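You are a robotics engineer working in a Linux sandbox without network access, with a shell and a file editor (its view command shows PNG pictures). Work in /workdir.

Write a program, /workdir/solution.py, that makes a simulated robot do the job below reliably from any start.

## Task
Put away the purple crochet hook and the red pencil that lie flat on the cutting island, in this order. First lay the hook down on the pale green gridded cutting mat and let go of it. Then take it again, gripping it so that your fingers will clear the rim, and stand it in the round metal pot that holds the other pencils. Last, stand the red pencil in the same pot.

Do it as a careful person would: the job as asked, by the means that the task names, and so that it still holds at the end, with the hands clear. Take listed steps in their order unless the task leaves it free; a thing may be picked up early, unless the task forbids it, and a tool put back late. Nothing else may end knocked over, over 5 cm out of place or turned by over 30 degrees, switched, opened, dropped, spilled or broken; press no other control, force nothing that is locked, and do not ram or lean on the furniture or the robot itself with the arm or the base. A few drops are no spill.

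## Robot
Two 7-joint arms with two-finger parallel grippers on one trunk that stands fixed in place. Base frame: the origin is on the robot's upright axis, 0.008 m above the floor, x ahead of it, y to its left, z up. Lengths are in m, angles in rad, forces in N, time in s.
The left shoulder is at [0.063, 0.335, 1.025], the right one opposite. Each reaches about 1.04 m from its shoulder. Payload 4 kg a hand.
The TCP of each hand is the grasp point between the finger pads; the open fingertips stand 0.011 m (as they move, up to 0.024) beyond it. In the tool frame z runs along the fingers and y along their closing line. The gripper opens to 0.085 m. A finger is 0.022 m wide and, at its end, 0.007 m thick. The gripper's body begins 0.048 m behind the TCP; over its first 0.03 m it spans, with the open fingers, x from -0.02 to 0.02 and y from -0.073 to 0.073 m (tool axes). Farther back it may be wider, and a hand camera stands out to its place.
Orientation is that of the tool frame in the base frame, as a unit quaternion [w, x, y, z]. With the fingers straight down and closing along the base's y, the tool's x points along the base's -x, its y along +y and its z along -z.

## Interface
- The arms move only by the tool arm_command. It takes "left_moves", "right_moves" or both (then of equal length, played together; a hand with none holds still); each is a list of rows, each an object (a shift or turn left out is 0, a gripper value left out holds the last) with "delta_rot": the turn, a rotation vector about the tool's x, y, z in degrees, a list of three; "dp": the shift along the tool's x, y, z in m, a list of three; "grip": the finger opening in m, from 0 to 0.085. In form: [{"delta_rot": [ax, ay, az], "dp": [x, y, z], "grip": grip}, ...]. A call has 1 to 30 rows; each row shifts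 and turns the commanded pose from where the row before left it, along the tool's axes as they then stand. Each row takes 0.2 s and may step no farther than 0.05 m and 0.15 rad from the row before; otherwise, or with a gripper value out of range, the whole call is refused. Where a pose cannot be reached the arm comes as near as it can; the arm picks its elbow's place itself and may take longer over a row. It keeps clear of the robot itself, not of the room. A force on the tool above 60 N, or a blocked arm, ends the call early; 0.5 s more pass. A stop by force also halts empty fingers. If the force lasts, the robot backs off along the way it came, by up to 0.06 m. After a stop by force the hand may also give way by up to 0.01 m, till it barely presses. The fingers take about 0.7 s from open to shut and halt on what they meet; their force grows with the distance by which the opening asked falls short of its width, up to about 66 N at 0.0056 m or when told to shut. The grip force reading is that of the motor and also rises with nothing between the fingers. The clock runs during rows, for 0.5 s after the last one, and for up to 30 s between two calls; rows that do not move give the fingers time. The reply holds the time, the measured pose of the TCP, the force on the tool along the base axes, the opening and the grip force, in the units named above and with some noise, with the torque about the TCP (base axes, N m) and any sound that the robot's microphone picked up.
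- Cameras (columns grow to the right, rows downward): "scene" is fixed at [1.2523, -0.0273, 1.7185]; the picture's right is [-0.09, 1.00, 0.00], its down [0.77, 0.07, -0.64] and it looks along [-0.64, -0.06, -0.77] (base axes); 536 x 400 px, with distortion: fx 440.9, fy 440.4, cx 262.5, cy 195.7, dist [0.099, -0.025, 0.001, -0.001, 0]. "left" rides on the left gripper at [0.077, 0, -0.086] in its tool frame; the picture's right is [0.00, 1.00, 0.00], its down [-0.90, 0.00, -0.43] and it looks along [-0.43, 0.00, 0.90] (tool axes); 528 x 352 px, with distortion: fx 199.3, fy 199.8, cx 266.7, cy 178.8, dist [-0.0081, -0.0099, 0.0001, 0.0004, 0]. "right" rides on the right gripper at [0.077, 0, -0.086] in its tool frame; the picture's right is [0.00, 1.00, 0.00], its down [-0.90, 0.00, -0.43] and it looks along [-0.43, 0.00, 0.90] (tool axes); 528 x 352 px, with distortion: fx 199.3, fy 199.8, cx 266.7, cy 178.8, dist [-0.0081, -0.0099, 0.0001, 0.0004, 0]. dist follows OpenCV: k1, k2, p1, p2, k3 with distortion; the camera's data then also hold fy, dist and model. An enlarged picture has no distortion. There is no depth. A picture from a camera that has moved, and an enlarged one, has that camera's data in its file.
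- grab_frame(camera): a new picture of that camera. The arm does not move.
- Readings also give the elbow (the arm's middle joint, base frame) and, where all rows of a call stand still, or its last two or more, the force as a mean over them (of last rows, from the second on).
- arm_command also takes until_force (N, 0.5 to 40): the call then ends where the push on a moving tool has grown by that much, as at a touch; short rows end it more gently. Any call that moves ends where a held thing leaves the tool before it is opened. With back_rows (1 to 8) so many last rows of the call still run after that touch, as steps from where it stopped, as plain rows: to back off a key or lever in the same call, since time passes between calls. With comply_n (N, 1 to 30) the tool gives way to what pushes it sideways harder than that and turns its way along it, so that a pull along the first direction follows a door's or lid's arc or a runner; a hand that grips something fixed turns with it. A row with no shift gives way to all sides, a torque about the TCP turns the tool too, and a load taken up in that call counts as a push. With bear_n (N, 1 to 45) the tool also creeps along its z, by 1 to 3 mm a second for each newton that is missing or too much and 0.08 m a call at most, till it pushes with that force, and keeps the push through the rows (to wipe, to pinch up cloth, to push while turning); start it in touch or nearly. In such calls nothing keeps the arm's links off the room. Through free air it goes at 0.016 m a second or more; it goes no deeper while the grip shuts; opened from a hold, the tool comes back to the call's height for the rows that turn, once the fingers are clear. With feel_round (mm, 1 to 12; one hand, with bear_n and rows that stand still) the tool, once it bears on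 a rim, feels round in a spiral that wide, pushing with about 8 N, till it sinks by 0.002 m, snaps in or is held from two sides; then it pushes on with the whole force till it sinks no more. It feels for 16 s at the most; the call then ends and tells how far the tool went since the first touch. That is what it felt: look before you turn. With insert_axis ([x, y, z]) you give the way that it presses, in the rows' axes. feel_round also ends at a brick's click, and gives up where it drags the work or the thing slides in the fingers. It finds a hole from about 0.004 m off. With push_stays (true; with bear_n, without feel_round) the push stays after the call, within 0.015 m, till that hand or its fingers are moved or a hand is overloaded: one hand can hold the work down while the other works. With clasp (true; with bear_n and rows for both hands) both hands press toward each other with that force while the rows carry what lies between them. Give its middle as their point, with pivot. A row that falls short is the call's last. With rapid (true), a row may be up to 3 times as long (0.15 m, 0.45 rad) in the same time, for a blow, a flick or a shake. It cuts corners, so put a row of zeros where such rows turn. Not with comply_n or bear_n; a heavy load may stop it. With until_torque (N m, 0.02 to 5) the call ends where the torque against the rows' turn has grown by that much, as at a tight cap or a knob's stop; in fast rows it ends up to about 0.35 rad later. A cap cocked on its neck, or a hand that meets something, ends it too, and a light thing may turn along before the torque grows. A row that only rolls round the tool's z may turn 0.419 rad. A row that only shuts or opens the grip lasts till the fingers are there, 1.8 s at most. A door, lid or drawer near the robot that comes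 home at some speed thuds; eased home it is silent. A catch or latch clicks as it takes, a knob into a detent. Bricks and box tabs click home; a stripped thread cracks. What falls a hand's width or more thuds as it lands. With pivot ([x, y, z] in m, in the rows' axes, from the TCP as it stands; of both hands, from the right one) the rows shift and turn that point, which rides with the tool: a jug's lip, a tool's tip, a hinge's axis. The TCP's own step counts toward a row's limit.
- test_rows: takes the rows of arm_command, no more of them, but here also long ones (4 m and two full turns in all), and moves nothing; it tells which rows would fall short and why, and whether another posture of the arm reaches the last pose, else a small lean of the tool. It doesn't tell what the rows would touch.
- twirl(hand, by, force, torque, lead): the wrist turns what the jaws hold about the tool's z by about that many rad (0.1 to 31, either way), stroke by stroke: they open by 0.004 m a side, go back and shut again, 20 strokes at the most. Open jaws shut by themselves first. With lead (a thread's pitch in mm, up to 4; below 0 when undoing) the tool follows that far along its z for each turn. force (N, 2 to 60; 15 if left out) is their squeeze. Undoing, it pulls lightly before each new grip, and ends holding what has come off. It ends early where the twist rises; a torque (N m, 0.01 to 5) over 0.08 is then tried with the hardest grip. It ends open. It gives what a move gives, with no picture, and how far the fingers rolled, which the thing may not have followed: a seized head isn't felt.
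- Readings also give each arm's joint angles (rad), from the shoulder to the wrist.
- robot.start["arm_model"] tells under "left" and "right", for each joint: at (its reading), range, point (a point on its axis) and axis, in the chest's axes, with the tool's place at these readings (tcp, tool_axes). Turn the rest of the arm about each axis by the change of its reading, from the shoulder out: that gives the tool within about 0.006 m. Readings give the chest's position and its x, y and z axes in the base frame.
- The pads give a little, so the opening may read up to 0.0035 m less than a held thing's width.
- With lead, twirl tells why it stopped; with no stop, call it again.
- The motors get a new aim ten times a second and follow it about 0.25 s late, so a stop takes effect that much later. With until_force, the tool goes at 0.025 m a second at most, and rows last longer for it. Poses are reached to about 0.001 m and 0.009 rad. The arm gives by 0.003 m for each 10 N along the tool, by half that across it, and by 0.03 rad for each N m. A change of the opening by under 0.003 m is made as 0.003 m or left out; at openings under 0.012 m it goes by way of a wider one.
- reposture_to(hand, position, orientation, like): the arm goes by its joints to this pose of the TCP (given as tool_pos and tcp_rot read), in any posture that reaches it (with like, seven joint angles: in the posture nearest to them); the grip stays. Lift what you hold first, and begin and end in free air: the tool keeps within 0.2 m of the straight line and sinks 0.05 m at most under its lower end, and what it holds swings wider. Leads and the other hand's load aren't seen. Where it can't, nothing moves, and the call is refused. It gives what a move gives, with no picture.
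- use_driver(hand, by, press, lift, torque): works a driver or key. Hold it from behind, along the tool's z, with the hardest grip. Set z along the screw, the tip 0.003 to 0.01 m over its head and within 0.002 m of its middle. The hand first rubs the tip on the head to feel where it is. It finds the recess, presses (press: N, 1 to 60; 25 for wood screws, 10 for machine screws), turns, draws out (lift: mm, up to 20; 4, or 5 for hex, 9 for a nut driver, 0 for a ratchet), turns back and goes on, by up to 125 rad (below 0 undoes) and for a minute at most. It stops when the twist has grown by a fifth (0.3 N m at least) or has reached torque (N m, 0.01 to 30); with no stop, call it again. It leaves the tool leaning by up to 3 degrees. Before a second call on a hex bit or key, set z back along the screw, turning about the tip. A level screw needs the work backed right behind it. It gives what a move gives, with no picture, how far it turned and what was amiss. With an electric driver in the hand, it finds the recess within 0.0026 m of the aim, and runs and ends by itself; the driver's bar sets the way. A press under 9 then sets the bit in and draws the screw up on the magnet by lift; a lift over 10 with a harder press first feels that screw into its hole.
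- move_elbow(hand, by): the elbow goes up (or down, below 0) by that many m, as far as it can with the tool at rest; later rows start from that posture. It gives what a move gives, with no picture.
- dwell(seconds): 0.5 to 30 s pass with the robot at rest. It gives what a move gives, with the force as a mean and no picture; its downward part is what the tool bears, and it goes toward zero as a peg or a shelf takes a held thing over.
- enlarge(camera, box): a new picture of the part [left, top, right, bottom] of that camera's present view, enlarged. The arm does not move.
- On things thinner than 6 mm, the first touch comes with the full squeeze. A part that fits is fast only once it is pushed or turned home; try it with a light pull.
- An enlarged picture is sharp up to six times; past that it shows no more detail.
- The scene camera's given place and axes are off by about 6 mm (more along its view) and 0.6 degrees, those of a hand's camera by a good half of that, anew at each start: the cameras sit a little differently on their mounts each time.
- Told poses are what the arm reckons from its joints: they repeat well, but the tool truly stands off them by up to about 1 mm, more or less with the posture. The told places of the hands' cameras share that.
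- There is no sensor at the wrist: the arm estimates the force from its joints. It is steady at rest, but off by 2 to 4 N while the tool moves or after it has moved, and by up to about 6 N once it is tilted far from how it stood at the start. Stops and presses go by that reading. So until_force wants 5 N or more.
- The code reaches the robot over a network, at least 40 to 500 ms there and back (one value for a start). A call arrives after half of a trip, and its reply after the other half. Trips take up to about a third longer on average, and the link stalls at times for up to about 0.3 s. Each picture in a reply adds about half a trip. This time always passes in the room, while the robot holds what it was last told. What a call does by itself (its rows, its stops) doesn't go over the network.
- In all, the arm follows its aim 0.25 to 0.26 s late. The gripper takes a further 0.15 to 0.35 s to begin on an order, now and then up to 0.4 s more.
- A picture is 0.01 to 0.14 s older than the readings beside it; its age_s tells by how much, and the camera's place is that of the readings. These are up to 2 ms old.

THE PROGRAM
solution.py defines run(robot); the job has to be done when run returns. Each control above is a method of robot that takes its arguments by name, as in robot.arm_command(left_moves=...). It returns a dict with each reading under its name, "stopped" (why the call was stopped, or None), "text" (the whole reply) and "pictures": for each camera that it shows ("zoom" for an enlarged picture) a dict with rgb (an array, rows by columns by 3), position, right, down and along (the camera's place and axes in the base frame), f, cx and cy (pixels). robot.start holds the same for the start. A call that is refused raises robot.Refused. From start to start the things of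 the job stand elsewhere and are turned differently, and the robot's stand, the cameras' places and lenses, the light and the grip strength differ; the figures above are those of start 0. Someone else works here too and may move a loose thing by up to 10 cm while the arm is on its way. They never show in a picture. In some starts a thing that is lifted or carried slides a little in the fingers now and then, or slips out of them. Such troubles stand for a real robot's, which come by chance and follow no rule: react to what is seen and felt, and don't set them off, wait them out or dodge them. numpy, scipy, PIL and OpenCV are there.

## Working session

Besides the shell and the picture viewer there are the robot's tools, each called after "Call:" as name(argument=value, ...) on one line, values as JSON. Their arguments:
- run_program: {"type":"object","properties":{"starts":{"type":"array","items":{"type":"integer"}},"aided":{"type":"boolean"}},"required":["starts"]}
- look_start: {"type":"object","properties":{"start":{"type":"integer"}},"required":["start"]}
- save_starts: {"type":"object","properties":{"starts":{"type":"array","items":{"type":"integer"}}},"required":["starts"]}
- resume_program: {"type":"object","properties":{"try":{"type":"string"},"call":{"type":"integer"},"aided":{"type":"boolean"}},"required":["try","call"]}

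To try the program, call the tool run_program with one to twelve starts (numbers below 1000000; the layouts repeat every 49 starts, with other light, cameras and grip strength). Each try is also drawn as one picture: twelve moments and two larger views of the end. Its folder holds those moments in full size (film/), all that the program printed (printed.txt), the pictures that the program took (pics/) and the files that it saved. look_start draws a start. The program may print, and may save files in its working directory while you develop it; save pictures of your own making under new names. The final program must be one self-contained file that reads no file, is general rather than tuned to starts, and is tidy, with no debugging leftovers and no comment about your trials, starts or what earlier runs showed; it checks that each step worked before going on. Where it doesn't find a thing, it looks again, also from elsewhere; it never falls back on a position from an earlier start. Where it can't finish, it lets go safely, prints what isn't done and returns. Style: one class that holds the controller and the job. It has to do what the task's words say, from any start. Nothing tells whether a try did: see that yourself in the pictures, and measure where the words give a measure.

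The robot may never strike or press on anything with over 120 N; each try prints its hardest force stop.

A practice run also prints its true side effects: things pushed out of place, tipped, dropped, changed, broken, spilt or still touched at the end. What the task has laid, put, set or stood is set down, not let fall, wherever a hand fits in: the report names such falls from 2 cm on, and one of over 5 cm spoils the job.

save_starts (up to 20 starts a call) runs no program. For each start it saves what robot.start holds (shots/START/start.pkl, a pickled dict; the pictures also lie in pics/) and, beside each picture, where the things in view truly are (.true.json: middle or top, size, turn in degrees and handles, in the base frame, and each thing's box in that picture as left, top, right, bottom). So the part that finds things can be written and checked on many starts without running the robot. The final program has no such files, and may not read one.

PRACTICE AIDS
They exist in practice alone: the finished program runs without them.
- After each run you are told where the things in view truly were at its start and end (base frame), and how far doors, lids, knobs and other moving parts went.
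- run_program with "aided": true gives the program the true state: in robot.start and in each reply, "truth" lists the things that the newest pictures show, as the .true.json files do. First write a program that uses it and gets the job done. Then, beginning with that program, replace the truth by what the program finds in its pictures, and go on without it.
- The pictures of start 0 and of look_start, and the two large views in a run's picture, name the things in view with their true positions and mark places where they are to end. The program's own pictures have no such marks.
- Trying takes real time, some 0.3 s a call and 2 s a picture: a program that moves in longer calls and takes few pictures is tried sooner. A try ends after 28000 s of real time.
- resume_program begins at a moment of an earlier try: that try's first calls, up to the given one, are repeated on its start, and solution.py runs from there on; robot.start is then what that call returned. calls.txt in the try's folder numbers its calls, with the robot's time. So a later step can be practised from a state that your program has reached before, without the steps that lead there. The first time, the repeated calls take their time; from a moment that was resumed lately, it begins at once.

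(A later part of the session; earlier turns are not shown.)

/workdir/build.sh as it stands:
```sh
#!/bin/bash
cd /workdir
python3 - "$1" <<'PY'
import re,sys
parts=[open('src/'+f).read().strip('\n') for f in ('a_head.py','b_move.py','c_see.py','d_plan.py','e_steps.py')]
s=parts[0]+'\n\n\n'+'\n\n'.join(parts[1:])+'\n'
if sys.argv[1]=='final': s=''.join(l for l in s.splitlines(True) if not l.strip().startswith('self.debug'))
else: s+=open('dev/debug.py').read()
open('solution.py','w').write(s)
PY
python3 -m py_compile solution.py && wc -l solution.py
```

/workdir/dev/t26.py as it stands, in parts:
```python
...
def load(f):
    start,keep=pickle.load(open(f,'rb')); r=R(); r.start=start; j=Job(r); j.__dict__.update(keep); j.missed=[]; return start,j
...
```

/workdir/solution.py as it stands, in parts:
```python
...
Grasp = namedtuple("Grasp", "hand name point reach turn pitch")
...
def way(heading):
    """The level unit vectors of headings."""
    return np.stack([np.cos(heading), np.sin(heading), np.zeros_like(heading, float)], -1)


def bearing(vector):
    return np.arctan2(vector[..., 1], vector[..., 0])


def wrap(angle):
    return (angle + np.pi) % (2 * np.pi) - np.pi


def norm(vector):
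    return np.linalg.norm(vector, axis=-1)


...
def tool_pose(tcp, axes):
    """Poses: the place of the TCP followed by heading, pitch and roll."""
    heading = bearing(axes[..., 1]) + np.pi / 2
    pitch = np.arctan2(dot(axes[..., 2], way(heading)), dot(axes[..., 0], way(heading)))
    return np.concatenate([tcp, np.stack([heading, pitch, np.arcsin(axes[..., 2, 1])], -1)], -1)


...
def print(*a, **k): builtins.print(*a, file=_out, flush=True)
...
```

```bash
cd /workdir && cat src/b_move.py src/d_plan.py; cat dev/exp_rel.py; cat dev/skid3.py; cat dev/pens.py
```

```text
class Job:
    """The controller and the job."""

    def __init__(self, robot):
        self.robot, self.reading, self.random = robot, robot.start, np.random.default_rng(0)
        chest, model = np.array(robot.start["chest position"]), robot.start["arm_model"]
        self.shoulders = {hand: chest + np.array(model[hand]["point"][0]) * [1, 1, 0] for hand in HANDS}
        self.mount = {hand: np.zeros(3) for hand in HANDS}
        self.top = self.relief = self.field = self.mat = self.bare = self.free = self.astray = None
        self.pot = self.glimpse = self.stems = self.taken = self.held = self.spots = self.outlook = None
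        self.lying, self.last_seen, self.standing, self.missed, self.felt = {}, {}, set(), [], []
        self.pencils, self.awaits_mat, self.laid = [], {"hook"}, set()
        self.mapped = self.inspected = False

    # ------------------------------------------------------------------ moving

    def frame(self, hand, reading=None):
        """The place and the axes of a tool."""
        reading = reading or self.reading
        turn = Rotation.from_quat(np.roll(reading[hand + "_tcp_rot"], -1))
        return np.array(reading[hand + "_tool_pos"]), turn.as_matrix()

    def pose(self, hand):
        return self.unwound(hand, tool_pose(*self.frame(hand)))

    def opening(self, hand):
        return self.reading[hand + "_grip_width"]

    def span(self, hand, poses):
        """From the shoulder to the wrist."""
        return poses[..., :3] - WRIST * tool_axes(poses[..., 3:])[..., 2] - self.shoulders[hand]

    def unwound(self, hand, poses):
        """The same poses, with headings within half a turn of the way the arm points."""
        outward, poses = bearing(self.span(hand, poses)), np.array(poses)
        poses[..., 3] = outward + wrap(poses[..., 3] - outward)
        return poses

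    def within_reach(self, hand, poses):
        """The poses, drawn toward the shoulder where the arm is too short for them."""
        span, poses = self.span(hand, poses), np.array(poses)
        poses[..., :3] -= span * np.maximum(1 - LONGEST_SPAN / norm(span), 0)[..., None]
        return poses

    def rows(self, hand, poses, stride, swing):
        """The rows that lead a hand through poses, in steps of at most stride (m) and swing (rad)."""
        corners = np.vstack([self.pose(hand), self.unwound(hand, poses)])
        moves = np.diff(corners, axis=0)
        sizes = np.maximum(norm(moves[:, :3]) / stride, np.abs(moves[:, 3:]).sum(1) / swing)
        marks = np.r_[0, np.cumsum(sizes + 1e-9)]
        at = np.linspace(0, marks[-1], int(marks[-1]) + 2)
        poses = np.stack([np.interp(at, marks, column) for column in corners.T], -1)
        axes = tool_axes(poses[:, 3:])
        back = axes[:-1].transpose(0, 2, 1)
        shifts = np.einsum("nij,nj->ni", back, np.diff(poses[:, :3], axis=0))
        turns = np.degrees(Rotation.from_matrix(back @ axes[1:]).as_rotvec())
        return [{"dp": shift.tolist(), "delta_rot": turn.tolist()} for shift, turn in zip(shifts, turns)]

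    def follow(self, paths, stride=0.03, **options):
        """Lead hands through their poses together, as far as they reach. Returns what stopped them, or None."""
        rows = {hand: self.rows(hand, poses, stride, min(4 * stride, 0.13)) for hand, poses in paths.items()}
        count = max(map(len, rows.values()))
        for first in range(0, count, 30):
            moves = {hand + "_moves": (series + [{}] * count)[first:min(first + 30, count)]
                     for hand, series in rows.items()}
            self.reading = self.robot.arm_command(**moves, **options)
            if self.reading["stopped"] or "out of reach" in self.reading["text"]:
                break
        return self.reading["stopped"]

    def can_follow(self, hand, poses, stride):
        """Whether an arm can go through poses from the posture that it is in."""
        rows = self.rows(hand, poses, stride, 6 * stride)[:30]
        return "every row is in reach" in self.robot.test_rows(**{hand + "_moves": rows})["text"]

    def go(self, hand, poses, stride=0.02, **options):
        """Lead a hand through poses and make sure that it is at the last."""
        goal = np.atleast_2d(poses)[-1]
        for _ in range(2):
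            stopped = self.follow({hand: poses}, stride, **options)
            if stopped:
                raise Trouble(stopped)
            miss = self.pose(hand) - self.unwound(hand, goal)
            miss = max(norm(miss[:3]), 0.1 * norm(miss[3:]))
            if not 0.0012 < miss < 0.01:
                break
            poses = goal
        if miss > max(0.004, stride / 4):
            self.missed.append((hand, goal))
            raise Trouble(f"the {hand} arm fell short of its goal")

    def travel(self, hand, goal, opening=None):
        """Take a hand to a pose by a clear route, with the other hand out of the way."""
        for other in set(HANDS) - {hand}:
            self.park(other)
        if not self.held:
            self.untangle(hand)
        if opening:
            self.grip(hand, opening)
        self.go_round(hand, goal)

    def untangle(self, hand):
        """Give an arm with a flipped wrist or a wound-up shoulder its usual posture again, high up."""
        joints = self.reading[hand + "_joint angles"]
        if joints[5] < 0 or abs(joints[0]) > 1.25 + max(joints[1], 0):
            with suppress(Trouble, self.robot.Refused):
                self.go_round(hand, np.array([0.5, 0.42 * HANDS[hand], EYE_HEIGHT + 0.03, 0, 0.9, 0]))
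                self.reading = self.robot.reposture_to(hand=hand, position=self.reading[hand + "_tool_pos"],
                                                       orientation=self.reading[hand + "_tcp_rot"], like=USUAL_POSTURE)

    def park(self, hand):
        rest = camera_pose(np.array([0.38, 0.42 * HANDS[hand], EYE_HEIGHT + 0.02]), 0, 0.2)
        if norm(self.pose(hand) - rest) > 0.03:
            self.go_round(hand, rest)

    def go_round(self, hand, goal):
        for boldness in (1, 1.5, 2):
            route = self.plan_route(hand, goal, boldness)
            if self.can_follow(hand, route, 0.06):
                return self.go(hand, route, 0.03)
        self.missed.append((hand, goal))
        raise Trouble(f"the {hand} arm has no way to its goal")

    def grip(self, hand, opening):
        if abs(opening - self.opening(hand)) > 0.002:
            self.reading = self.robot.arm_command(**{hand + "_moves": [{"grip": float(opening)}]})

    def touch(self, hand, height, beyond):
        """Lower a hand gently to a height or somewhat beyond. Returns whether it met something.
        The force reading is rough, so a stop that comes early is put to the test once more."""
        goal = raised(self.pose(hand), height - beyond - self.pose(hand)[2])
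        for _ in range(2):
            stopped = self.follow({hand: goal}, 0.0015, until_force=6)
            if stopped and "force" not in stopped:
                raise Trouble(stopped)
            if self.pose(hand)[2] < height + 0.004:
                break
        return bool(stopped) or self.pose(hand)[2] > goal[2] + 0.0025


    # ------------------------------------------------------------------ planning

    def map_gaps(self, without=None):
        """Set the field of distances from what lies on the island, leaving one rod out."""
        relief = self.relief.copy()
        for name, place in self.lying.items():
            line = along_rod(place, np.arange(0, RODS[name].length, 0.001))[:, None]
            strip = line + np.arange(-0.024, 0.025, 0.002)[:, None] * way(place[3] + np.pi / 2)
            if name != without:
                np.maximum.at(relief, self.cells(strip[:, 11:14]), strip[:, 11:14, 2] - self.top + 0.005)
            elif line[..., 2].min() > self.top + 0.02:
                np.minimum.at(relief, self.cells(strip), strip[..., 2] - self.top - 0.014)
        heights = np.arange(0, 0.2, CELL)[:, None, None]
        self.field = (ndimage.distance_transform_edt(heights >= relief) * CELL).astype(np.float32)

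    def gaps(self, points, entering=False):
        """The distances of points from the pot and from other things. The room in and over the pot,
        as far as its pencils stick out, counts as free only for a hand that is entering."""
        height = points[..., 2] - self.top
        level = np.clip(np.rint(height / CELL), 0, len(self.field) - 1).astype(int)
        gaps = self.field[(level, *self.cells(points))] + np.maximum(height - level * CELL, 0)
        if self.pot is None:
            return gaps
        out, over = norm(points[..., :2] - self.pot[:2]) - POT_RADIUS, np.maximum(height - POT_HEIGHT, 0)
        if entering:
            return np.minimum(gaps, np.hypot(out, over) - RIM_MARGIN)
        return np.minimum(gaps, np.maximum(out - PENCIL_LEAN * over, height - PENCIL_TOPS))

    @staticmethod
    def spheres(opening, grasp=None):
        """The spheres that fill out a hand and the rod in it."""
        return hand_spheres(opening) if grasp is None else np.vstack([hand_spheres(opening), rod_spheres(grasp)])

    def cost(self, hand, poses, spheres, room=0.012, least=0.0, floor=-1.0, entering=False):
        """How bad poses are for nearing the arm's limits, or for leaving less than room (or, far worse,
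        less than least) between the arm and other things or a level floor that high over the top."""
        axes, span = tool_axes(poses[..., 3:]), self.span(hand, poses)
        length = norm(span)
        unit = span / length[..., None]
        along = np.minimum((length ** 2 + UPPER_ARM ** 2 - FOREARM ** 2) / (2 * length), UPPER_ARM)[..., None]
        left = np.sqrt(UPPER_ARM ** 2 - along ** 2) * way(bearing(span) + np.pi / 2)
        forearms = ((along * unit - span)[..., None, :] + np.cos(ELBOW_SWIVELS) * np.cross(unit, left)[..., None, :]
                    + HANDS[hand] * np.sin(ELBOW_SWIVELS) * left[..., None, :])
        bend = np.arccos(np.clip(-dot(forearms[..., 0, :], axes[..., 2]) / norm(forearms[..., 0, :]), -1, 1))
        twist = np.abs(wrap(poses[..., 3] - bearing(span)))
        costs = (excess(length, 0.69, 0.02) + excess(length, LONGEST_SPAN, 0.0004) + excess(-length, -0.38, 0.03)
                 + excess(bend, 1.75, 0.07) + excess(twist, 2.35, 0.12) + (twist / np.pi) ** 2
                 + excess(-norm(span[..., :2]), -0.25, 0.03))
        for side, pose in self.missed:
            apart = norm(poses[..., :3] - pose[:3]) + 0.15 * norm(wrap(poses[..., 3:] - pose[3:]))
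            costs = costs + (side == hand) * excess(-apart, -0.08, 0.02)
        fit, shares = costs < WORST_COST, np.array([0.25, 0.5, 0.75, 1.0])
        centres = [poses[fit][:, None, :3] + spheres[:, :3] @ axes[fit].transpose(0, 2, 1)]
        centres += [self.shoulders[hand] + span[fit][:, None] + share * forearms[fit] for share in shares]
        centres = np.concatenate(centres, 1)
        radii = np.r_[spheres[:, 3], np.repeat(0.05 + 0.015 * shares, len(ELBOW_SWIVELS))]
        gaps = np.minimum(self.gaps(centres, entering), centres[..., 2] - self.top - floor) - radii
        gap = np.ones(costs.shape)
        gap[fit] = gaps.min(1, initial=1)
        return costs + excess(-gap, -room, room / 3) + excess(-gap, -least, 0.001)

    def carrying_cost(self, grasp, poses):
        """How bad poses are for having a rod high up, off the open top, or where its free end would
        sweep something along if it sagged."""
        butt, axis = rod_in_hand(grasp)
        rod = np.linspace(butt, butt + RODS[grasp.name].length * axis, 9) @ tool_axes(poses[..., 3:]).swapaxes(-1, -2)
        sagged = poses[..., None, :3] + rod - WORST_SAG * norm(rod[..., :2])[..., None] * UP
        centre = poses[..., :3] + rod.mean(-2)
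        fall = np.minimum(centre[..., 2] - self.top, 0.18)
        return (excess(self.astray[self.cells(centre)] + 0.15 * fall, 0, 0.02) + (fall / 0.08) ** 2
                + excess(-self.gaps(sagged).min(-1), -0.02, 0.003))

    def plan_route(self, hand, goal, boldness):
        """The poses of a smooth route to a goal that keeps well clear of things."""
        ends = np.array([self.pose(hand), self.unwound(hand, goal)])
        held = self.held if self.held and self.held.hand == hand else None
        spheres = self.spheres(self.opening(hand), held)
        t = (1 - np.cos(np.linspace(0, np.pi, 32)))[:, None] / 2
        blend = np.hstack([(1 - t) ** 3, 3 * t * (1 - t) ** 2, 3 * t ** 2 * (1 - t), t ** 3])
        distance = min(norm(ends[1] - ends[0]), 0.3)
        mean = raised(np.array([[0.8, 0.2], [0.2, 0.8]]) @ ends, distance / 4)
        spread = np.array([0.3, 0.3, 0.3, 1.5, 1.2, 0.5]) * distance * boldness
        for _ in range(7):
            pulls = mean + spread * self.random.normal(size=(120, 2, 6)) * np.sign(np.arange(120))[:, None, None]
            routes = self.within_reach(hand, blend[:, ::3] @ ends + blend[:, 1:3] @ pulls)
            moves = np.diff(routes, axis=1)
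            lengths = norm(moves[..., :3]) + 0.1 * norm(moves[..., 3:])
            least = np.minimum(0.35 * norm(routes[:, 1:, None, :3] - ends[:, :3]).min(-1), 0.02)
            costs = self.cost(hand, routes[:, 1:], spheres, room=0.045, least=least, floor=0.012)
            costs += (routes[:, 1:, 5] / 0.3) ** 2
            if held:
                costs = 2 * costs + self.carrying_cost(held, routes[:, 1:])
            order = np.argsort(dot(lengths, costs + 4))
            mean, spread = pulls[order[:12]].mean(0), 0.7 * pulls[order[:12]].std(0) + 0.3 * spread
        route = routes[order[0]]
        costs = self.cost(hand, route, spheres)
        if costs.max() > max(costs[0], costs[-1]) + 30:
            self.missed.append((hand, goal))
            raise Trouble(f"the {hand} hand has no clear route")
        return route[1:]

    def find_rests(self):
        """For places all round the rim on which a rod may lean: a place for its foot that is roomy and
        keeps it too steep to skid, the way from there to the rim, and the cost of resting there."""
        outward, steps = way(np.radians(np.arange(0, 360, 10))), np.arange(-0.012, 0.013, 0.002)
        places = np.array([(x, y, 0) for x, y in product(steps, steps) if np.hypot(x, y) < 0.0125])
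        feet, rims = self.pot + places + POT_FLOOR * UP, self.pot + 0.045 * outward + POT_HEIGHT * UP
        straying = excess(norm(places - 0.011 * outward[:, None]), 0, 0.0025)
        gaps = self.stems.query(np.linspace(feet, rims[:, None], 12))[0]
        best = np.argmin(straying + excess(-gaps, -0.016, 0.0012).mean(0), 1)
        crowding = excess(-self.stems.query(rims + 0.01 * UP)[0], -0.03, 0.007)
        return feet[best], rims - feet[best], straying[np.arange(len(rims)), best] + crowding

    def plan_entry(self, grasp):
        """The cost and the poses of the best way to stand a rod, butt down, in the pot, leaning so
        that it comes to rest on the rim in a gap between the pencils. The last stretch is straight."""
        if grasp.reach < POT_HEIGHT or grasp.pitch < 0.5 or not grasp.turn:
            return np.inf, None
        hand, rod, (feet, rises, costs) = grasp.hand, RODS[grasp.name], self.find_rests()
        options = np.meshgrid(np.arange(len(feet)), [0.5, 0.6, 0.7, 0.8], np.radians(np.arange(0, 360, 10)))
        rest, share, heading = (option.ravel() for option in options)
        lean = share * np.arccos(rises[:, 2] / norm(rises))[rest]
        upright = tool_axes(np.c_[heading, np.tile([grasp.pitch - np.pi / 2, 0], (len(heading), 1))])
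        homeward, spheres = bearing(self.shoulders[hand] - self.pot), hand_spheres(thickness(grasp) + PLAY / 2)
        butt, shaft = rod_in_hand(grasp)[0], rod_spheres(grasp)

        def poses(which, slant, out, back):
            toward = bearing(rises[rest[which]])
            foot = feet[rest[which]] + back * tipping(toward, lean[which]) @ UP + out * (PENCIL_TOPS + 0.02 - back) * UP
            axes = tipping(homeward, slant * out) @ tipping(toward, lean[which] * (1 - out)) @ upright[which]
            return tool_pose(foot - axes @ butt, axes)

        def rate(stances):
            tcp, axes = stances[..., None, :3], tool_axes(stances[..., 3:]).swapaxes(-1, -2)
            hand_gaps, rod_gaps = (self.stems.query(tcp + part[:, :3] @ axes, distance_upper_bound=0.08)[0] - part[:, 3]
                                   for part in (spheres, shaft))
            rod_gap = np.min(rod_gaps + np.linspace(0.003, 0, len(shaft)), -1)
            return (self.cost(hand, stances, spheres, least=-0.003, entering=True) + excess(-rod_gap, -0.015, 0.0025)
                    + excess(-rod_gap, -0.01, 0.0008) + excess(-hand_gaps.min(-1), -0.019, 0.0015))

        costs = costs[rest] + excess(-share, -0.8, 0.12) + excess(rod.width / rod.body - lean, -0.08, 0.02)
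        if self.held:
            costs += 0.5 * np.abs(self.unwound(hand, poses(slice(None), 0, 1, 0))[:, 3] - self.pose(hand)[3])
        best = np.argsort(costs + rate(poses(slice(None), 0, 0, 0)))[:60]
        paths = np.stack([np.stack([poses(best, slant, out, back) for out in np.linspace(1, 0, 13) ** 1.3]
                                   + [poses(best, 0, 0, part * back) for part in (0.75, 0.5, 0.25, 0)], 1)
                          for slant, back in product((0, 0.2, 0.4), (0.02, 0.08))])
        along = rate(paths)
        costs = costs[best] + along.max(-1) + along.mean(-1)
        return costs.min(), paths[np.unravel_index(np.argmin(costs), costs.shape)]

    @staticmethod
    def grasps(name):
        """The ways to grip a rod that lies flat, with the fingertips just off the ground, in which
        the hand doesn't hide the rod from its camera on the way down."""
        rod, found = RODS[name], []
        pitches = np.radians([-25, -12, 0, 10, 20, 30, 40, 50, 60])
        for hand, reach, turn, pitch in product(HANDS, rod.reaches, (0, np.pi), pitches):
            ahead, up = np.array([np.cos(pitch), 0, np.sin(pitch)]), np.array([np.sin(pitch), 0, -np.cos(pitch)])
            corner = np.array([-HALF_FINGER * np.clip(pitch / 0.3, -1, 1), 0, FINGERTIP])
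            low = HALF_FINGER * abs(np.sin(pitch)) + FINGERTIP * np.cos(pitch) + PAD_LIFT
            point = (corner @ ahead) * ahead + (rod.height / 2 - low) * up
            sight = point + np.cos(turn) * (rod.body / 2 - reach) * ahead - HOVER * up - CAMERA
            if np.arctan2(-sight[0], sight[2]) < 1.02:
                found.append(Grasp(hand, name, point, reach, turn, pitch))
        return found

    @staticmethod
    def poses_at(grasp, places, rolls):
        """The poses in which a grasp has its rod at places, each a butt, a heading and a slope."""
        pitch = grasp.pitch + places[..., 4] * np.cos(grasp.turn)
        angles = np.stack(np.broadcast_arrays(places[..., 3] + grasp.turn, pitch, rolls), -1)
        return np.concatenate([places[..., :3] - tool_axes(angles) @ rod_in_hand(grasp)[0], angles], -1)

    def rate_places(self, grasp, places, laying):
        """The costs of taking a rod from places, or of laying it there, and the best roll for each."""
        rolls = np.radians([0, -10, 10, -20, 20] if laying else [0, -4, 4, -8, 8])
        poses = self.poses_at(grasp, places[:, None], rolls)
        spheres = self.spheres(thickness(grasp) + PLAY, grasp if laying else None)
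        costs = self.cost(grasp.hand, poses, spheres) + excess(np.abs(rolls), 0, 0.15 if laying else 0.04)
        costs += excess(norm(self.span(grasp.hand, raised(poses, HOVER))), LONGEST_SPAN, 0.005)
        costs += excess(np.abs(poses[..., 4] - 0.3), 0.76, 0.02)
        return costs.min(1), rolls[costs.argmin(1)]

    @staticmethod
    def in_sight(grasp, poses, place):
        """The share of a lying rod's body that the camera sees past the fingers from above poses."""
        body = along_rod(place, np.linspace(0, RODS[grasp.name].body, 30))
        rays = (body - raised(poses, HOVER)[:, None, :3]) @ tool_axes(poses[:, 3:]) - CAMERA
        rays /= norm(rays)[..., None]
        spheres = hand_spheres(thickness(grasp) + PLAY)
        spheres = spheres[spheres[:, 2] > -0.09]
        return np.mean((norm(np.cross(rays[:, :, None], spheres[:, :3] - CAMERA)) - spheres[:, 3]).min(-1) > 0.0045, 1)

    def rate_taking(self, grasp):
        """The cost of taking a rod from where it lies, with the best roll and skew. Where room is
        short, a skewed hand lets the rod swing into line with the fingers as they shut."""
        place, skews = self.lying[grasp.name], np.radians([0, -5, 5, -10, 10, -15, 15, -20, 20])
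        places = np.array([swung(place, grasp.reach, skew) for skew in skews])
        costs, rolls = self.rate_places(grasp, places, False)
        lines = np.array([along_rod(other, np.linspace(0, RODS[grasp.name].length, 20)) for other in places])
        brushing = excess(-self.gaps(lines), -0.004, 0.002).sum(1)
        costs += excess(np.abs(skews), 0, 0.06) + np.maximum(brushing - brushing[0], 0)
        costs += excess(-self.in_sight(grasp, self.poses_at(grasp, places, rolls), place), -0.68, 0.02)
        best = np.argmin(costs)
        return costs[best], rolls[best], skews[best]

    def find_spots(self, name):
        """Places where a rod can lie flat and clear of things, and the cost of each."""
        rod = RODS[name]
        room = sum(ndimage.distance_transform_edt(area) for area in (self.bare, self.free)) * CELL
        centres = MAP_CORNER + CELL * self.random.choice(np.argwhere(room > 0.014), 40000)
        headings = self.random.uniform(-np.pi, np.pi, len(centres))
        ahead = way(headings)[:, :2]
        lines = centres[:, None] + np.linspace(-0.5, 0.5, 21)[:, None] * rod.length * ahead[:, None]
        least = room[self.cells(lines)].min(1)
        order = np.argsort(-least)[:np.sum(least > 0.014)]
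        order = order[np.unique(np.rint(np.c_[centres / 0.05, headings / 0.4][order]), axis=0, return_index=True)[1]]
        heights = self.ground(centres[order]) + rod.height / 2
        places = np.c_[(centres - ahead * rod.length / 2)[order], heights, headings[order], 0 * heights]
        return places, excess(-least[order], -0.035, 0.007)

    def choose_grasp(self, name):
        """The grasp, roll and skew that lead into the pot at the least cost, by way of the mat where
        that is asked. Also sets the outlook: the cost of going on from each spot."""
        self.map_gaps(name)
        self.spots, crowding = self.find_spots(name)
        grasps = self.grasps(name)
        balance = np.array([((grasp.reach - RODS[name].body / 2) / 0.06) ** 2 + STEP_COST for grasp in grasps])
        take, lay = (np.array([self.rate_places(grasp, self.spots, laying)[0] for grasp in grasps])
                     for laying in (False, True))
        take += balance[:, None]
        holding = np.array([self.plan_entry(grasp)[0] for grasp in grasps])

        def outlook():
            return crowding + (take + holding[:, None]).min(0)

        holding = np.minimum(holding, (lay + outlook()).min(1, initial=np.inf))
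        self.outlook = outlook()
        if name in self.awaits_mat:
            on_mat = self.mat[self.cells(self.spots)]
            holding = (lay + self.outlook)[:, on_mat].min(1, initial=np.inf)
            self.outlook = np.where(on_mat, self.outlook, outlook())
        holding = np.minimum(holding, (lay + self.outlook).min(1, initial=np.inf))
        costs, rolls, skews = np.array([self.rate_taking(grasp) for grasp in grasps]).T
        best = np.argmin(costs + balance + holding)
        self.debug = costs[best], holding[best]
        if costs[best] + holding[best] > WORST_COST:
            raise Trouble(f"there is no safe way to take the {name}")
        return grasps[best], rolls[best], skews[best]
import numpy as np
from scipy.spatial.transform import Rotation
LEAN, LIFT, OPEN, SHIFT = %s, %s, %s, %s
def run(robot):
    r = robot.start
    h = min(('left','right'), key=lambda h: r[h+'_tool_pos'][2]); pot=[None]
    def show(r, tag):
        for t in r.get('truth', []):
            if t['name']=='pencil pot' and 'centre' in t: pot[0]=np.array(t['centre'])
        for t in r.get('truth', []):
            if t['name']=='crochet hook': print(tag, r.get('clock'), ((t['centre']-pot[0])*1000).round(), t['tilt'], t['yaw'], round(1000*(t['foot_top_z'][0]-pot[0][2]+.056)))
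    show(r,'start')
    R = Rotation.from_quat(np.roll(r[h+'_tcp_rot'], -1)).as_matrix()
    c = [np.array(t['centre']) for t in r['truth'] if t['name']=='crochet hook'][0]
    out = (c-pot[0])*[1,1,0]; out/=np.linalg.norm(out)
    if SHIFT:
        r = robot.arm_command(**{h+'_moves':[{'dp':(R.T@[0,0,0.0015]).tolist()}]+[{'dp':(R.T@np.array(SHIFT)/4).tolist()}]*4}); show(r,'shift')
    if LEAN:
        foot = pot[0]+[0,0,-0.052]
        w = R.T@np.cross([0,0,1],out)*LEAN/5
        r = robot.arm_command(**{h+'_moves':[{'delta_rot':w.tolist()}]*5}, pivot=(R.T@(foot-r[h+'_tool_pos'])).tolist()); show(r,'lean')
    if LIFT:
        r = robot.arm_command(**{h+'_moves':[{'dp':(R.T@[0,0,LIFT]).tolist()}]}); show(r,'lift')
    r = robot.arm_command(**{h+'_moves':[{'grip':OPEN,'dp':[0,0,1e-5]}]}); show(r,'open')
    for i in range(4):
        r = robot.grab_frame(camera=h); show(r,'g')
    for s in (0.5,2,6,20):
        robot.dwell(seconds=s); r = robot.grab_frame(camera=h); show(r,'d%%s'%%s)
import pickle,numpy as np,sys,os
sys.path.insert(0,'/workdir')
import solution as S
np.set_printoptions(precision=3,suppress=True,linewidth=220)
rows=[]
for d in sys.argv[1:]:
    if not os.path.exists(d+'/log.pkl'): continue
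    try: start,log,keep=pickle.load(open(d+'/log.pkl','rb'))
    except Exception: continue
    g=None
    for i,e in enumerate(log):
        if len(e)<4: break
        n,k,r,tag=e
        if 'job' in r: g=S.Grasp(*r['job'][0][:6])
        for t in r.get('truth',[]):
            if t['name']=='pencil pot' and 'centre' in t: pot=np.array(t['centre']); yaw=t['yaw']
        if tag=='/stand/touch' and i+8<len(log) and log[i+1][3]!=tag and g and g.name=='hook':
            h=g.hand; held=None; fin=None
            for m in range(i,min(i+16,len(log))):
                r=log[m][2]; c=[t for t in r.get('truth',[]) if t['name']=='crochet hook']
                if not c or 'clock' not in r: continue
                if r[h+'_grip_width']<0.009 and fin is None: held=(r,c[0])
                else: fin=c[0]
            if not held or not fin: continue
            r,t=held; R=S.Rotation.from_quat(np.roll(r[h+'_tcp_rot'],-1)).as_matrix()
            p=np.array(r[h+'_tool_pos'])+R@g.point; c=np.array(t['centre']); u=(p-c)/np.linalg.norm(p-c)
            foot=c-0.073*u-pot; az=np.arctan2(u[1],u[0])
            rows.append((1000*foot@S.way(az),d[5:],1000*foot@S.way(az+np.pi/2),np.degrees(np.arccos(u[2])),1000*(t['foot_top_z'][0]-pot[2]+.056),np.degrees(S.wrap(az-np.radians(yaw))),np.degrees(S.wrap(az-S.tool_pose(p,R)[3])),1000*(fin['foot_top_z'][1]-fin['foot_top_z'][0])))
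for r in sorted(rows): print('foot %3.0f %-14s side %3.0f lean %3.0f drop %2.0f potaz %4.0f rel %4.0f span %3.0f'%r, '<<<' if r[-1]<136 else '')
import pickle,numpy as np,sys
sys.path.insert(0,'/workdir')
import solution as S
np.set_printoptions(precision=3,suppress=True,linewidth=220)
d,a,b=sys.argv[1],int(sys.argv[2]),int(sys.argv[3])
start,log,keep=pickle.load(open('runs/'+d+'/log.pkl','rb')); g=None
for i,(n,k,r,tag) in enumerate(log[:b]):
    if 'job' in r: g=S.Grasp(*r['job'][0][:6])
    for t in r.get('truth',[]):
        if t['name']=='pencil pot' and 'centre' in t: pot=np.array(t['centre']); yaw=t['yaw']
    if i+1<a or 'clock' not in r: continue
    def pol(c): e=(np.array(c)-pot)*1000; return '(az%4.0f r%3.0f z%3.0f)'%(np.degrees(S.wrap(S.bearing(e)-np.radians(yaw))),np.hypot(*e[:2]),e[2]+60)
    h=g.hand; R=S.Rotation.from_quat(np.roll(r[h+'_tcp_rot'],-1)).as_matrix(); tcp=np.array(r[h+'_tool_pos'])
    print(i+1,tag,r['clock'],'pot',pot,yaw,'pinch',pol(tcp+R@g.point),'butt',pol(tcp+R@S.rod_in_hand(g)[0]),'F',r[h+'_contact_force'],r[h+'_grip_width'],bool(r['stopped']))
    print('     ',' '.join('%s%s%d'%('H' if t['name']!='pencil' else round(t['size'][2]*1000),pol(t['centre']),t['tilt']) for t in sorted([t for t in r.get('truth',[]) if t['name'] in('pencil','crochet hook') and np.linalg.norm(t['centre']-pot)<.07],key=lambda t:t['size'][2])))
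```

```bash
cd /workdir && python3 dev/pens.py 043_start152 166 176; echo; python3 dev/pens.py 043_start149 149 158; sed -n 165,176p runs/043_start152/calls.txt | cut -c1-200
```

```text
168 /stand 321.0 pot [ 0.461 -0.03   0.999] -95.0 pinch (az  42 r 37 z214) butt (az  64 r 15 z 75) F [-1.8, -2.2, 0.8] 0.0077 False
      H(az -57 r 32 z 75)106 160(az-153 r 37 z 83)8 168(az  19 r 37 z 86)13 168(az-103 r 39 z 87)9 176(az -15 r 37 z 90)14 176(az 102 r 39 z 91)9 184(az 150 r 39 z 95)8
169 /stand 324.5 pot [ 0.461 -0.03   0.999] -95.0 pinch (az  64 r 44 z153) butt (az  63 r 10 z 16) F [1.0, -2.0, 0.4] 0.0077 False
      H(az -57 r 32 z 75)106 160(az  66 r 31 z100)12 160(az-153 r 37 z 83)8 168(az  19 r 37 z 86)13 168(az-103 r 39 z 87)9 176(az 102 r 39 z 91)9 176(az -15 r 37 z 90)14 184(az 150 r 39 z 95)8
170 /stand/touch 327.1 pot [ 0.461 -0.03   0.999] -95.0 pinch (az  64 r 43 z138) butt (az  61 r 10 z  1) F [-0.6, -1.6, 2.0] 0.0077 False
      H(az -57 r 32 z 75)106 160(az  65 r 30 z 85)12 160(az-153 r 37 z 83)8 168(az  19 r 37 z 86)13 168(az-103 r 39 z 87)9 176(az 102 r 39 z 91)9 176(az -15 r 37 z 90)14 184(az 150 r 39 z 95)8
171 /stand 328.2 pot [ 0.461 -0.03   0.999] -95.0 pinch (az  64 r 44 z138) butt (az  61 r 10 z  1) F [-0.6, -1.7, 2.1] 0.0163 False
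      H(az -57 r 32 z 75)106 160(az  64 r 35 z 82)14 160(az-153 r 37 z 83)8 168(az  19 r 37 z 86)13 168(az-103 r 39 z 87)9 176(az 102 r 39 z 91)9 176(az -15 r 37 z 90)14 184(az 150 r 39 z 95)8
172 /stand 334.6 pot [ 0.461 -0.03   0.999] -95.0 pinch (az -34 r 51 z348) butt (az  65 r 14 z218) F [0.4, -1.9, 1.8] 0.0161 False
      H(az -57 r 32 z 75)106 160(az 108 r  9 z 70)37 160(az-153 r 37 z 83)8 168(az  19 r 37 z 86)13 168(az-103 r 39 z 87)9 176(az -15 r 37 z 90)14 176(az 102 r 39 z 91)9 184(az 150 r 39 z 95)8
175 /inspect_pot/travel 341.8 pot [ 0.461 -0.03   0.999] -95.0 pinch (az -48 r109 z264) butt (az 126 r 19 z203) F [0.3, -0.3, 0.7] 0.0161 False
      H(az -57 r 32 z 75)106 160(az 108 r  9 z 70)37 160(az-153 r 37 z 83)8 168(az-103 r 39 z 87)9 168(az  19 r 37 z 86)13 176(az -15 r 37 z 90)14 176(az 102 r 39 z 91)9 184(az 150 r 39 z 95)8
176 /inspect_pot 343.8 pot [ 0.461 -0.03   0.999] -95.0 pinch (az -48 r108 z264) butt (az 125 r 19 z203) F [0.4, 0.2, 1.1] 0.0847 False
      H(az -57 r 32 z 75)106 160(az 108 r  9 z 70)37 160(az-153 r 37 z 83)8 168(az-103 r 39 z 87)9 168(az  19 r 37 z 86)13 176(az -15 r 37 z 90)14 176(az 102 r 39 z 91)9 184(az 150 r 39 z 95)8

151 /stand 291.0 pot [0.731 0.129 0.992] 176.0 pinch (az  89 r 19 z211) butt (az 142 r 11 z 71) F [-0.6, -0.6, 1.2] 0.0088 False
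      H(az  53 r 30 z 75)107 160(az-151 r 38 z 84)8 168(az  18 r 37 z 87)13 168(az-102 r 40 z 88)9 176(az -16 r 37 z 90)14 176(az 103 r 38 z 92)9 184(az 153 r 39 z 95)8
152 /stand 294.1 pot [0.731 0.129 0.992] 176.0 pinch (az 119 r 28 z155) butt (az 156 r  9 z 15) F [0.0, -1.6, 1.2] 0.0088 False
      H(az  53 r 30 z 75)107 160(az 126 r 19 z 99)9 160(az-151 r 38 z 84)8 168(az  18 r 37 z 87)13 168(az-102 r 40 z 88)9 176(az 103 r 38 z 92)9 176(az -16 r 37 z 90)14 184(az 153 r 39 z 95)8
153 /stand/touch 296.9 pot [0.731 0.129 0.992] 176.0 pinch (az 120 r 28 z139) butt (az 156 r  9 z -0) F [-0.6, -1.3, 1.5] 0.0088 False
      H(az  53 r 30 z 75)107 160(az 126 r 19 z 84)9 160(az-151 r 38 z 84)8 168(az  18 r 37 z 87)13 168(az-102 r 40 z 88)9 176(az 103 r 38 z 92)9 176(az -16 r 37 z 90)14 184(az 153 r 39 z 95)8
154 /stand 297.9 pot [0.731 0.129 0.992] 176.0 pinch (az 120 r 28 z139) butt (az 156 r  9 z  0) F [-0.6, -1.3, 1.5] 0.0173 False
      H(az  53 r 30 z 75)107 160(az 121 r  4 z 69)38 160(az-151 r 38 z 84)8 168(az  18 r 37 z 87)13 168(az-102 r 40 z 88)8 176(az  99 r 38 z 91)9 176(az -16 r 37 z 90)14 184(az 153 r 39 z 95)8
155 /stand 304.1 pot [0.731 0.129 0.992] 176.0 pinch (az  -6 r 46 z349) butt (az 139 r 10 z219) F [0.0, -2.9, 0.1] 0.0173 False
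      H(az  53 r 30 z 75)107 160(az 121 r  4 z 69)38 160(az-151 r 38 z 84)8 168(az  18 r 37 z 87)13 168(az-102 r 40 z 88)8 176(az -16 r 37 z 90)14 176(az  99 r 38 z 91)9 184(az 153 r 39 z 95)8
158 /inspect_pot/travel 311.3 pot [0.731 0.129 0.992] 176.0 pinch (az -13 r112 z272) butt (az-103 r 47 z200) F [-2.3, -1.3, 0.4] 0.0173 False
      H(az  53 r 30 z 75)107 160(az 121 r  4 z 69)38 160(az-151 r 38 z 84)8 168(az  18 r 37 z 87)13 168(az-102 r 40 z 88)8 176(az -16 r 37 z 90)14 176(az  99 r 38 z 91)9 184(az 153 r 39 z 95)8
165 313.9 s test_rows
166 314.1 s enlarge
167 314.3 s enlarge
168 321.0 s arm_command
169 324.5 s arm_command
170 327.1 s arm_command
171 328.2 s arm_command
172 334.6 s arm_command
173 334.8 s enlarge
174 335.1 s test_rows
175 341.8 s arm_command
176 343.8 s arm_command
```

```bash
cd /workdir && cat > dev/exp_pen.py <<'E'
import numpy as np
from scipy.spatial.transform import Rotation
def run(robot):
    r = robot.start
    h = min(('left','right'), key=lambda h: r[h+'_tool_pos'][2]); pot=[None]
    def show(r, tag):
        for t in r.get('truth', []):
            if t['name']=='pencil pot' and 'centre' in t: pot[0]=np.array(t['centre'])
        out=[]
        for t in r.get('truth', []):
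            if t['name']=='pencil' and abs(t['size'][2]-0.16)<0.002: out.append((((t['centre']-pot[0])*1000).round().tolist(), t['tilt'], t['yaw'], round(1000*(t['foot_top_z'][0]-pot[0][2]+.056))))
        print(tag, r.get('clock'), out)
    show(r,'start')
    for s in (0.5,0.5,1,1,2,4,10,20,30):
        robot.dwell(seconds=s); r = robot.grab_frame(camera=h); show(r,'d%s'%s)
E
cp dev/exp_pen.py solution.py
```

```text
(no output)
```

Call:
resume_program(try="043_start152", call=171, aided=true)

```text
start 152: the program ran to its end; ended at 405 s after 18 calls; force stops 0; side effects: none; picture: runs/044_start152/film.png
truly, at the start (base frame, m): crochet hook middle [0.607, 0.002, 0.944], turned 70.0 degrees; cutting mat top [0.906, 0.0, 0.941], turned -95.0 degrees; pencil middle [0.516, -0.092, 0.942], turned -93.0 degrees; pencil middle [0.448, -0.065, 1.029], turned -95.0 degrees; pencil middle [0.47, -0.066, 1.025], turned -96.0 degrees; pencil middle [0.424, -0.018, 1.026], turned -95.0 degrees; pencil middle [0.5, -0.025, 1.03], turned -95.0 degrees; pencil pot middle [0.461, -0.03, 0.999], turned -95.0 degrees; pencil middle [0.447, 0.004, 1.022], turned -95.0 degrees; pencil middle [0.483, 0.002, 1.034], turned -95.0 degrees; pin box middle [0.566, -0.201, 0.951], turned -95.0 degrees; thread catcher middle [0.331, -0.141, 0.81], turned -95.0 degrees; pattern portfolio middle [0.575, 0.271, 0.983], turned -93.0 degrees; pattern portfolio middle [0.574, 0.262, 0.975], turned -81.0 degrees; pattern portfolio middle [0.572, 0.264, 0.964], turned -91.0 degrees; pattern portfolio middle [0.576, 0.253, 0.945], turned -88.0 degrees
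truly, at the end (base frame, m): crochet hook middle [0.433, -0.045, 1.014], turned -59.0 degrees; cutting mat top [0.906, 0.0, 0.941], turned -95.0 degrees; pencil middle [0.468, -0.029, 1.009], turned 103.0 degrees; pencil middle [0.47, -0.066, 1.025], turned -96.0 degrees; pencil middle [0.448, -0.065, 1.029], turned -96.0 degrees; pencil middle [0.483, 0.002, 1.034], turned -95.0 degrees; pencil middle [0.424, -0.018, 1.026], turned -95.0 degrees; pencil pot middle [0.461, -0.03, 0.999], turned -95.0 degrees; pencil middle [0.447, 0.004, 1.022], turned -95.0 degrees; pin box middle [0.566, -0.201, 0.951], turned -95.0 degrees; thread catcher middle [0.331, -0.141, 0.81], turned -95.0 degrees; thread tangle middle [0.745, -0.222, 0.946], turned -33.0 degrees; pattern portfolio middle [0.574, 0.262, 0.975], turned -81.0 degrees; marking chalk middle [0.835, -0.134, 0.946], turned -75.0 degrees; pattern portfolio middle [0.576, 0.253, 0.945], turned -88.0 degrees; pattern portfolio middle [0.572, 0.264, 0.964], turned -91.0 degrees
truly, parts that move: near island drawer slides from 0 (shut) to 312 (open) mm: 0 at the start, 0 to 0 on the way, 0 at the end
start 328.2 [([30.0, -18.0, 22.0], 14, 109.0, -1), ([-14.0, 34.0, 23.0], 8, -95.0, -1)]
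d0.5 None [([30.0, -18.0, 22.0], 14, 109.0, -1), ([-14.0, 34.0, 23.0], 8, -95.0, -1)]
d0.5 None [([30.0, -18.0, 22.0], 14, 110.0, -1), ([-14.0, 34.0, 23.0], 8, -95.0, -1)]
d1 None [([30.0, -18.0, 22.0], 14, 110.0, -1), ([-14.0, 34.0, 23.0], 8, -95.0, -1)]
d1 None [([30.0, -18.0, 22.0], 14, 110.0, -1), ([-14.0, 34.0, 23.0], 8, -95.0, -1)]
d2 None [([30.0, -18.0, 22.0], 14, 110.0, -1), ([-14.0, 34.0, 23.0], 8, -95.0, -1)]
d4 None [([30.0, -18.0, 22.0], 14, 110.0, -1), ([-14.0, 34.0, 23.0], 8, -95.0, -1)]
d10 None [([29.0, -18.0, 22.0], 14, 110.0, -1), ([-14.0, 34.0, 23.0], 9, -95.0, -1)]
d20 None [([29.0, -17.0, 22.0], 15, 110.0, -1), ([-14.0, 34.0, 23.0], 9, -95.0, -1)]
d30 None [([7.0, 1.0, 10.0], 37, 103.0, -2), ([-14.0, 34.0, 23.0], 9, -95.0, -1)]
```

```bash
cd /workdir && ./build.sh && cat > dev/skid4.py <<'E'
import pickle,numpy as np,sys,os
sys.path.insert(0,'/workdir')
import solution as S
np.set_printoptions(precision=3,suppress=True,linewidth=220)
rows=[]
for d in sys.argv[1:]:
    if not os.path.exists(d+'/log.pkl'): continue
    try: start,log,keep=pickle.load(open(d+'/log.pkl','rb'))
    except Exception: continue
    g=None
    for i,e in enumerate(log):
        if len(e)<4: break
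        n,k,r,tag=e
        if 'job' in r: g=S.Grasp(*r['job'][0][:6])
        for t in r.get('truth',[]):
            if t['name']=='pencil pot' and 'centre' in t: pot=np.array(t['centre']); yaw=t['yaw']
        if tag=='/stand/touch' and i+8<len(log) and log[i+1][3]!=tag and g and g.name=='pencil':
            h=g.hand; held=None; fin=[]
            for m in range(i,min(i+40,len(log))):
                if len(log[m])<4: break
                r=log[m][2]
                def az(t): return np.degrees(S.wrap(S.bearing(np.array(t['centre'])-pot)-np.radians(yaw)))
                c=[t for t in r.get('truth',[]) if t['name']=='pencil' and abs(t['size'][2]-.16)<.002 and not (abs(S.wrap(np.radians(az(t)+152)))<.12 and t['tilt']<12)]
                if not c or 'clock' not in r: continue
                if r[h+'_grip_width']<0.011 and not fin: held=(r,c[0])
                else: fin.append((r['clock'],c[0]))
            if not held or not fin: continue
            r,t=held; R=S.Rotation.from_quat(np.roll(r[h+'_tcp_rot'],-1)).as_matrix()
            p=np.array(r[h+'_tool_pos'])+R@g.point; c=np.array(t['centre']); u=(p-c)/np.linalg.norm(p-c)
            foot=c-0.08*u-pot; a=np.arctan2(u[1],u[0])
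            e=np.array(fin[0][1]['centre'])-pot
            rows.append((d[5:],1000*foot@S.way(a),1000*foot@S.way(a+np.pi/2),np.degrees(np.arccos(u[2])),t['tilt'],1000*(t['foot_top_z'][0]-pot[2]+.056),np.degrees(S.wrap(a-np.radians(yaw))),np.degrees(S.wrap(a-S.tool_pose(p,R)[3])),1000*np.hypot(*e[:2]),fin[0][1]['tilt'],fin[-1][1]['tilt'],fin[-1][0]-fin[0][0]))
for r in rows: print('%-14s foot %3.0f side %3.0f lean %3.0f/%2.0f drop %2.0f potaz %4.0f rel %4.0f  r %2.0f tilt %2.0f -> %2.0f after %3.0f'%r, '<<<' if r[-2]>22 else '')
E
python3 dev/skid4.py runs/03[1-9]_* runs/04[0-3]_*
```

```text
1467 solution.py
031_start105   foot  12 side  -1 lean   7/10 drop  1 potaz   69 rel  173  r 33 tilt 17 -> 17 after  27 
031_start108   foot   7 side  -1 lean   9/ 9 drop  0 potaz   70 rel  174  r 31 tilt 18 -> 18 after  25 
031_start109   foot   9 side  -5 lean   8/ 9 drop  0 potaz -161 rel -114  r 36 tilt 16 -> 16 after  28 
031_start98    foot  14 side   2 lean   7/ 9 drop  0 potaz   51 rel   -5  r 32 tilt 16 -> 16 after  31 
032_start108   foot  11 side  -3 lean  15/15 drop  1 potaz   77 rel   50  r 34 tilt 15 -> 14 after  25 
032_start109   foot   3 side  -4 lean  18/18 drop  1 potaz  -71 rel  -94  r 30 tilt 18 -> 18 after  24 
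032_start110   foot   9 side  -3 lean  15/15 drop  1 potaz   75 rel   50  r 33 tilt 15 -> 14 after  28 
032_start111   foot  10 side   1 lean  15/16 drop  2 potaz   52 rel  -28  r 33 tilt 15 -> 15 after  28 
032_start112   foot  10 side  -0 lean   9/ 9 drop -0 potaz   23 rel  173  r 21 tilt 29 -> 29 after  27 <<<
032_start113   foot  10 side   1 lean  16/15 drop  0 potaz   62 rel   26  r 33 tilt 16 -> 15 after  31 
032_start114   foot   6 side   3 lean  17/15 drop  9 potaz   69 rel   46  r 35 tilt 14 -> 13 after  27 
032_start116   foot   8 side   2 lean  16/14 drop  0 potaz   70 rel   45  r 32 tilt 17 -> 16 after  31 
032_start117   foot   9 side  -2 lean  16/15 drop  0 potaz  -59 rel   -2  r 32 tilt 16 -> 16 after  31 
032_start118   foot   7 side   1 lean  16/16 drop  1 potaz   69 rel   39  r 32 tilt 17 -> 16 after  27 
032_start98    foot   9 side  -2 lean  15/17 drop  0 potaz   56 rel  -19  r 28 tilt 19 -> 19 after  37 
033_start109   foot  11 side   3 lean  16/16 drop  2 potaz   71 rel   47  r 35 tilt 15 -> 14 after  25 
033_start115   foot   8 side  -2 lean   9/ 8 drop  0 potaz  141 rel -174  r 33 tilt 16 -> 16 after  44 
033_start119   foot   7 side  -2 lean  16/16 drop -1 potaz   76 rel   50  r 32 tilt 18 -> 17 after  27 
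033_start121   foot   7 side   1 lean  16/16 drop  1 potaz   66 rel   38  r 33 tilt 16 -> 16 after  29 
033_start122   foot   9 side   4 lean  15/15 drop  1 potaz  -71 rel  -22  r 33 tilt 15 -> 15 after  34 
033_start123   foot   7 side  -1 lean  17/16 drop  2 potaz   70 rel   40  r 33 tilt 16 -> 15 after  33 
033_start125   foot  13 side   1 lean  14/13 drop  1 potaz  -43 rel   40  r 34 tilt 15 -> 16 after  34 
033_start126   foot  10 side   2 lean  14/15 drop -1 potaz   62 rel   24  r 32 tilt 17 -> 17 after  26 
033_start127   foot  11 side   5 lean  14/14 drop  0 potaz  -75 rel  -43  r 34 tilt 16 -> 15 after  29 
036_start122   foot   4 side  -4 lean  17/17 drop  3 potaz  -52 rel   15  r 31 tilt 16 -> 16 after  34 
036_start125   foot   4 side  -4 lean  18/18 drop  4 potaz   81 rel   64  r 33 tilt 16 -> 16 after  28 
036_start155   foot  -1 side -11 lean  11/10 drop  0 potaz  110 rel -156  r 30 tilt 19 -> 19 after  41 
036_start158   foot   0 side  -4 lean  19/19 drop  3 potaz   75 rel   61  r 31 tilt 19 -> 19 after  26 
036_start159   foot   5 side  -2 lean  17/16 drop  3 potaz   76 rel   51  r 32 tilt 16 -> 17 after  29 
036_start161   foot  -4 side   6 lean  12/12 drop -1 potaz  -57 rel -178  r 27 tilt 22 -> 22 after  32 
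036_start172   foot   6 side   5 lean   9/10 drop  1 potaz   51 rel  163  r 31 tilt 18 -> 18 after  33 
036_start174   foot   6 side   2 lean  17/17 drop  2 potaz   64 rel   37  r 32 tilt 16 -> 16 after  27 
042_start109   foot  15 side   5 lean  14/13 drop  1 potaz   66 rel   43  r 36 tilt 13 -> 13 after  26 
042_start122   foot  15 side  -7 lean  13/13 drop  0 potaz  -59 rel  -11  r 34 tilt 14 -> 14 after  29 
042_start125   foot  17 side   7 lean  13/13 drop  2 potaz   58 rel   30  r 35 tilt 13 -> 13 after  26 
042_start158   foot  16 side  -1 lean  13/13 drop  2 potaz   73 rel   49  r 36 tilt 12 -> 12 after  26 
042_start161   foot  11 side  14 lean  14/14 drop  3 potaz   31 rel  -69  r 36 tilt 15 -> 15 after  32 
042_start169   foot  11 side -11 lean   7/ 9 drop  1 potaz  164 rel -155  r 33 tilt 16 -> 16 after  24 
042_start218   foot  15 side  -5 lean   7/ 7 drop  0 potaz   86 rel -174  r 35 tilt 13 -> 13 after  30 
042_start316   foot  11 side   4 lean   8/ 9 drop  1 potaz  120 rel  172  r 33 tilt 15 -> 15 after  29 
042_start54    foot  15 side   7 lean  13/13 drop -1 potaz   57 rel   30  r 34 tilt 14 -> 14 after  26 
042_start63    foot  11 side  10 lean  15/15 drop  4 potaz   36 rel  -64  r 35 tilt 15 -> 15 after  32 
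042_start69    foot  16 side  -3 lean  13/15 drop  2 potaz  -57 rel   15  r 33 tilt 14 -> 14 after  34 
042_start77    foot  15 side  -5 lean  13/14 drop  0 potaz  -53 rel    9  r 21 tilt 27 -> 27 after  34 <<<
043_start125   foot  10 side  -1 lean  14/13 drop  5 potaz   65 rel   39  r 33 tilt 14 -> 14 after  25 
043_start147   foot  11 side   1 lean  13/15 drop  0 potaz   65 rel   29  r 33 tilt 16 -> 16 after  26 
043_start148   foot  13 side   3 lean  13/12 drop  0 potaz   61 rel   25  r 34 tilt 14 -> 14 after  25 
043_start149   foot   4 side   6 lean  10/ 9 drop  0 potaz  108 rel  164  r  4 tilt 38 -> 38 after  26 <<<
043_start150   foot  11 side  -3 lean  14/13 drop  2 potaz  -52 rel    2  r 34 tilt 13 -> 13 after  32 
043_start151   foot  15 side  -5 lean  12/12 drop -0 potaz  -57 rel  -13  r 34 tilt 13 -> 13 after  29 
043_start152   foot  10 side   2 lean  14/12 drop  2 potaz   61 rel   35  r 35 tilt 14 -> 37 after  27 <<<
043_start153   foot   7 side  -0 lean  15/15 drop  0 potaz   64 rel   27  r 31 tilt 17 -> 17 after  22 
043_start154   foot   9 side  -5 lean  13/13 drop  3 potaz  -47 rel    7  r 34 tilt 14 -> 14 after  30 
043_start158   foot  12 side  -2 lean  13/13 drop  5 potaz   72 rel   48  r 35 tilt 13 -> 14 after  25 
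043_start169   foot   6 side   5 lean   9/12 drop  0 potaz   58 rel  161  r 30 tilt 19 -> 19 after  30 
043_start77    foot  16 side   1 lean  12/13 drop  0 potaz  -61 rel  -18  r 34 tilt 13 -> 13 after  35 
```

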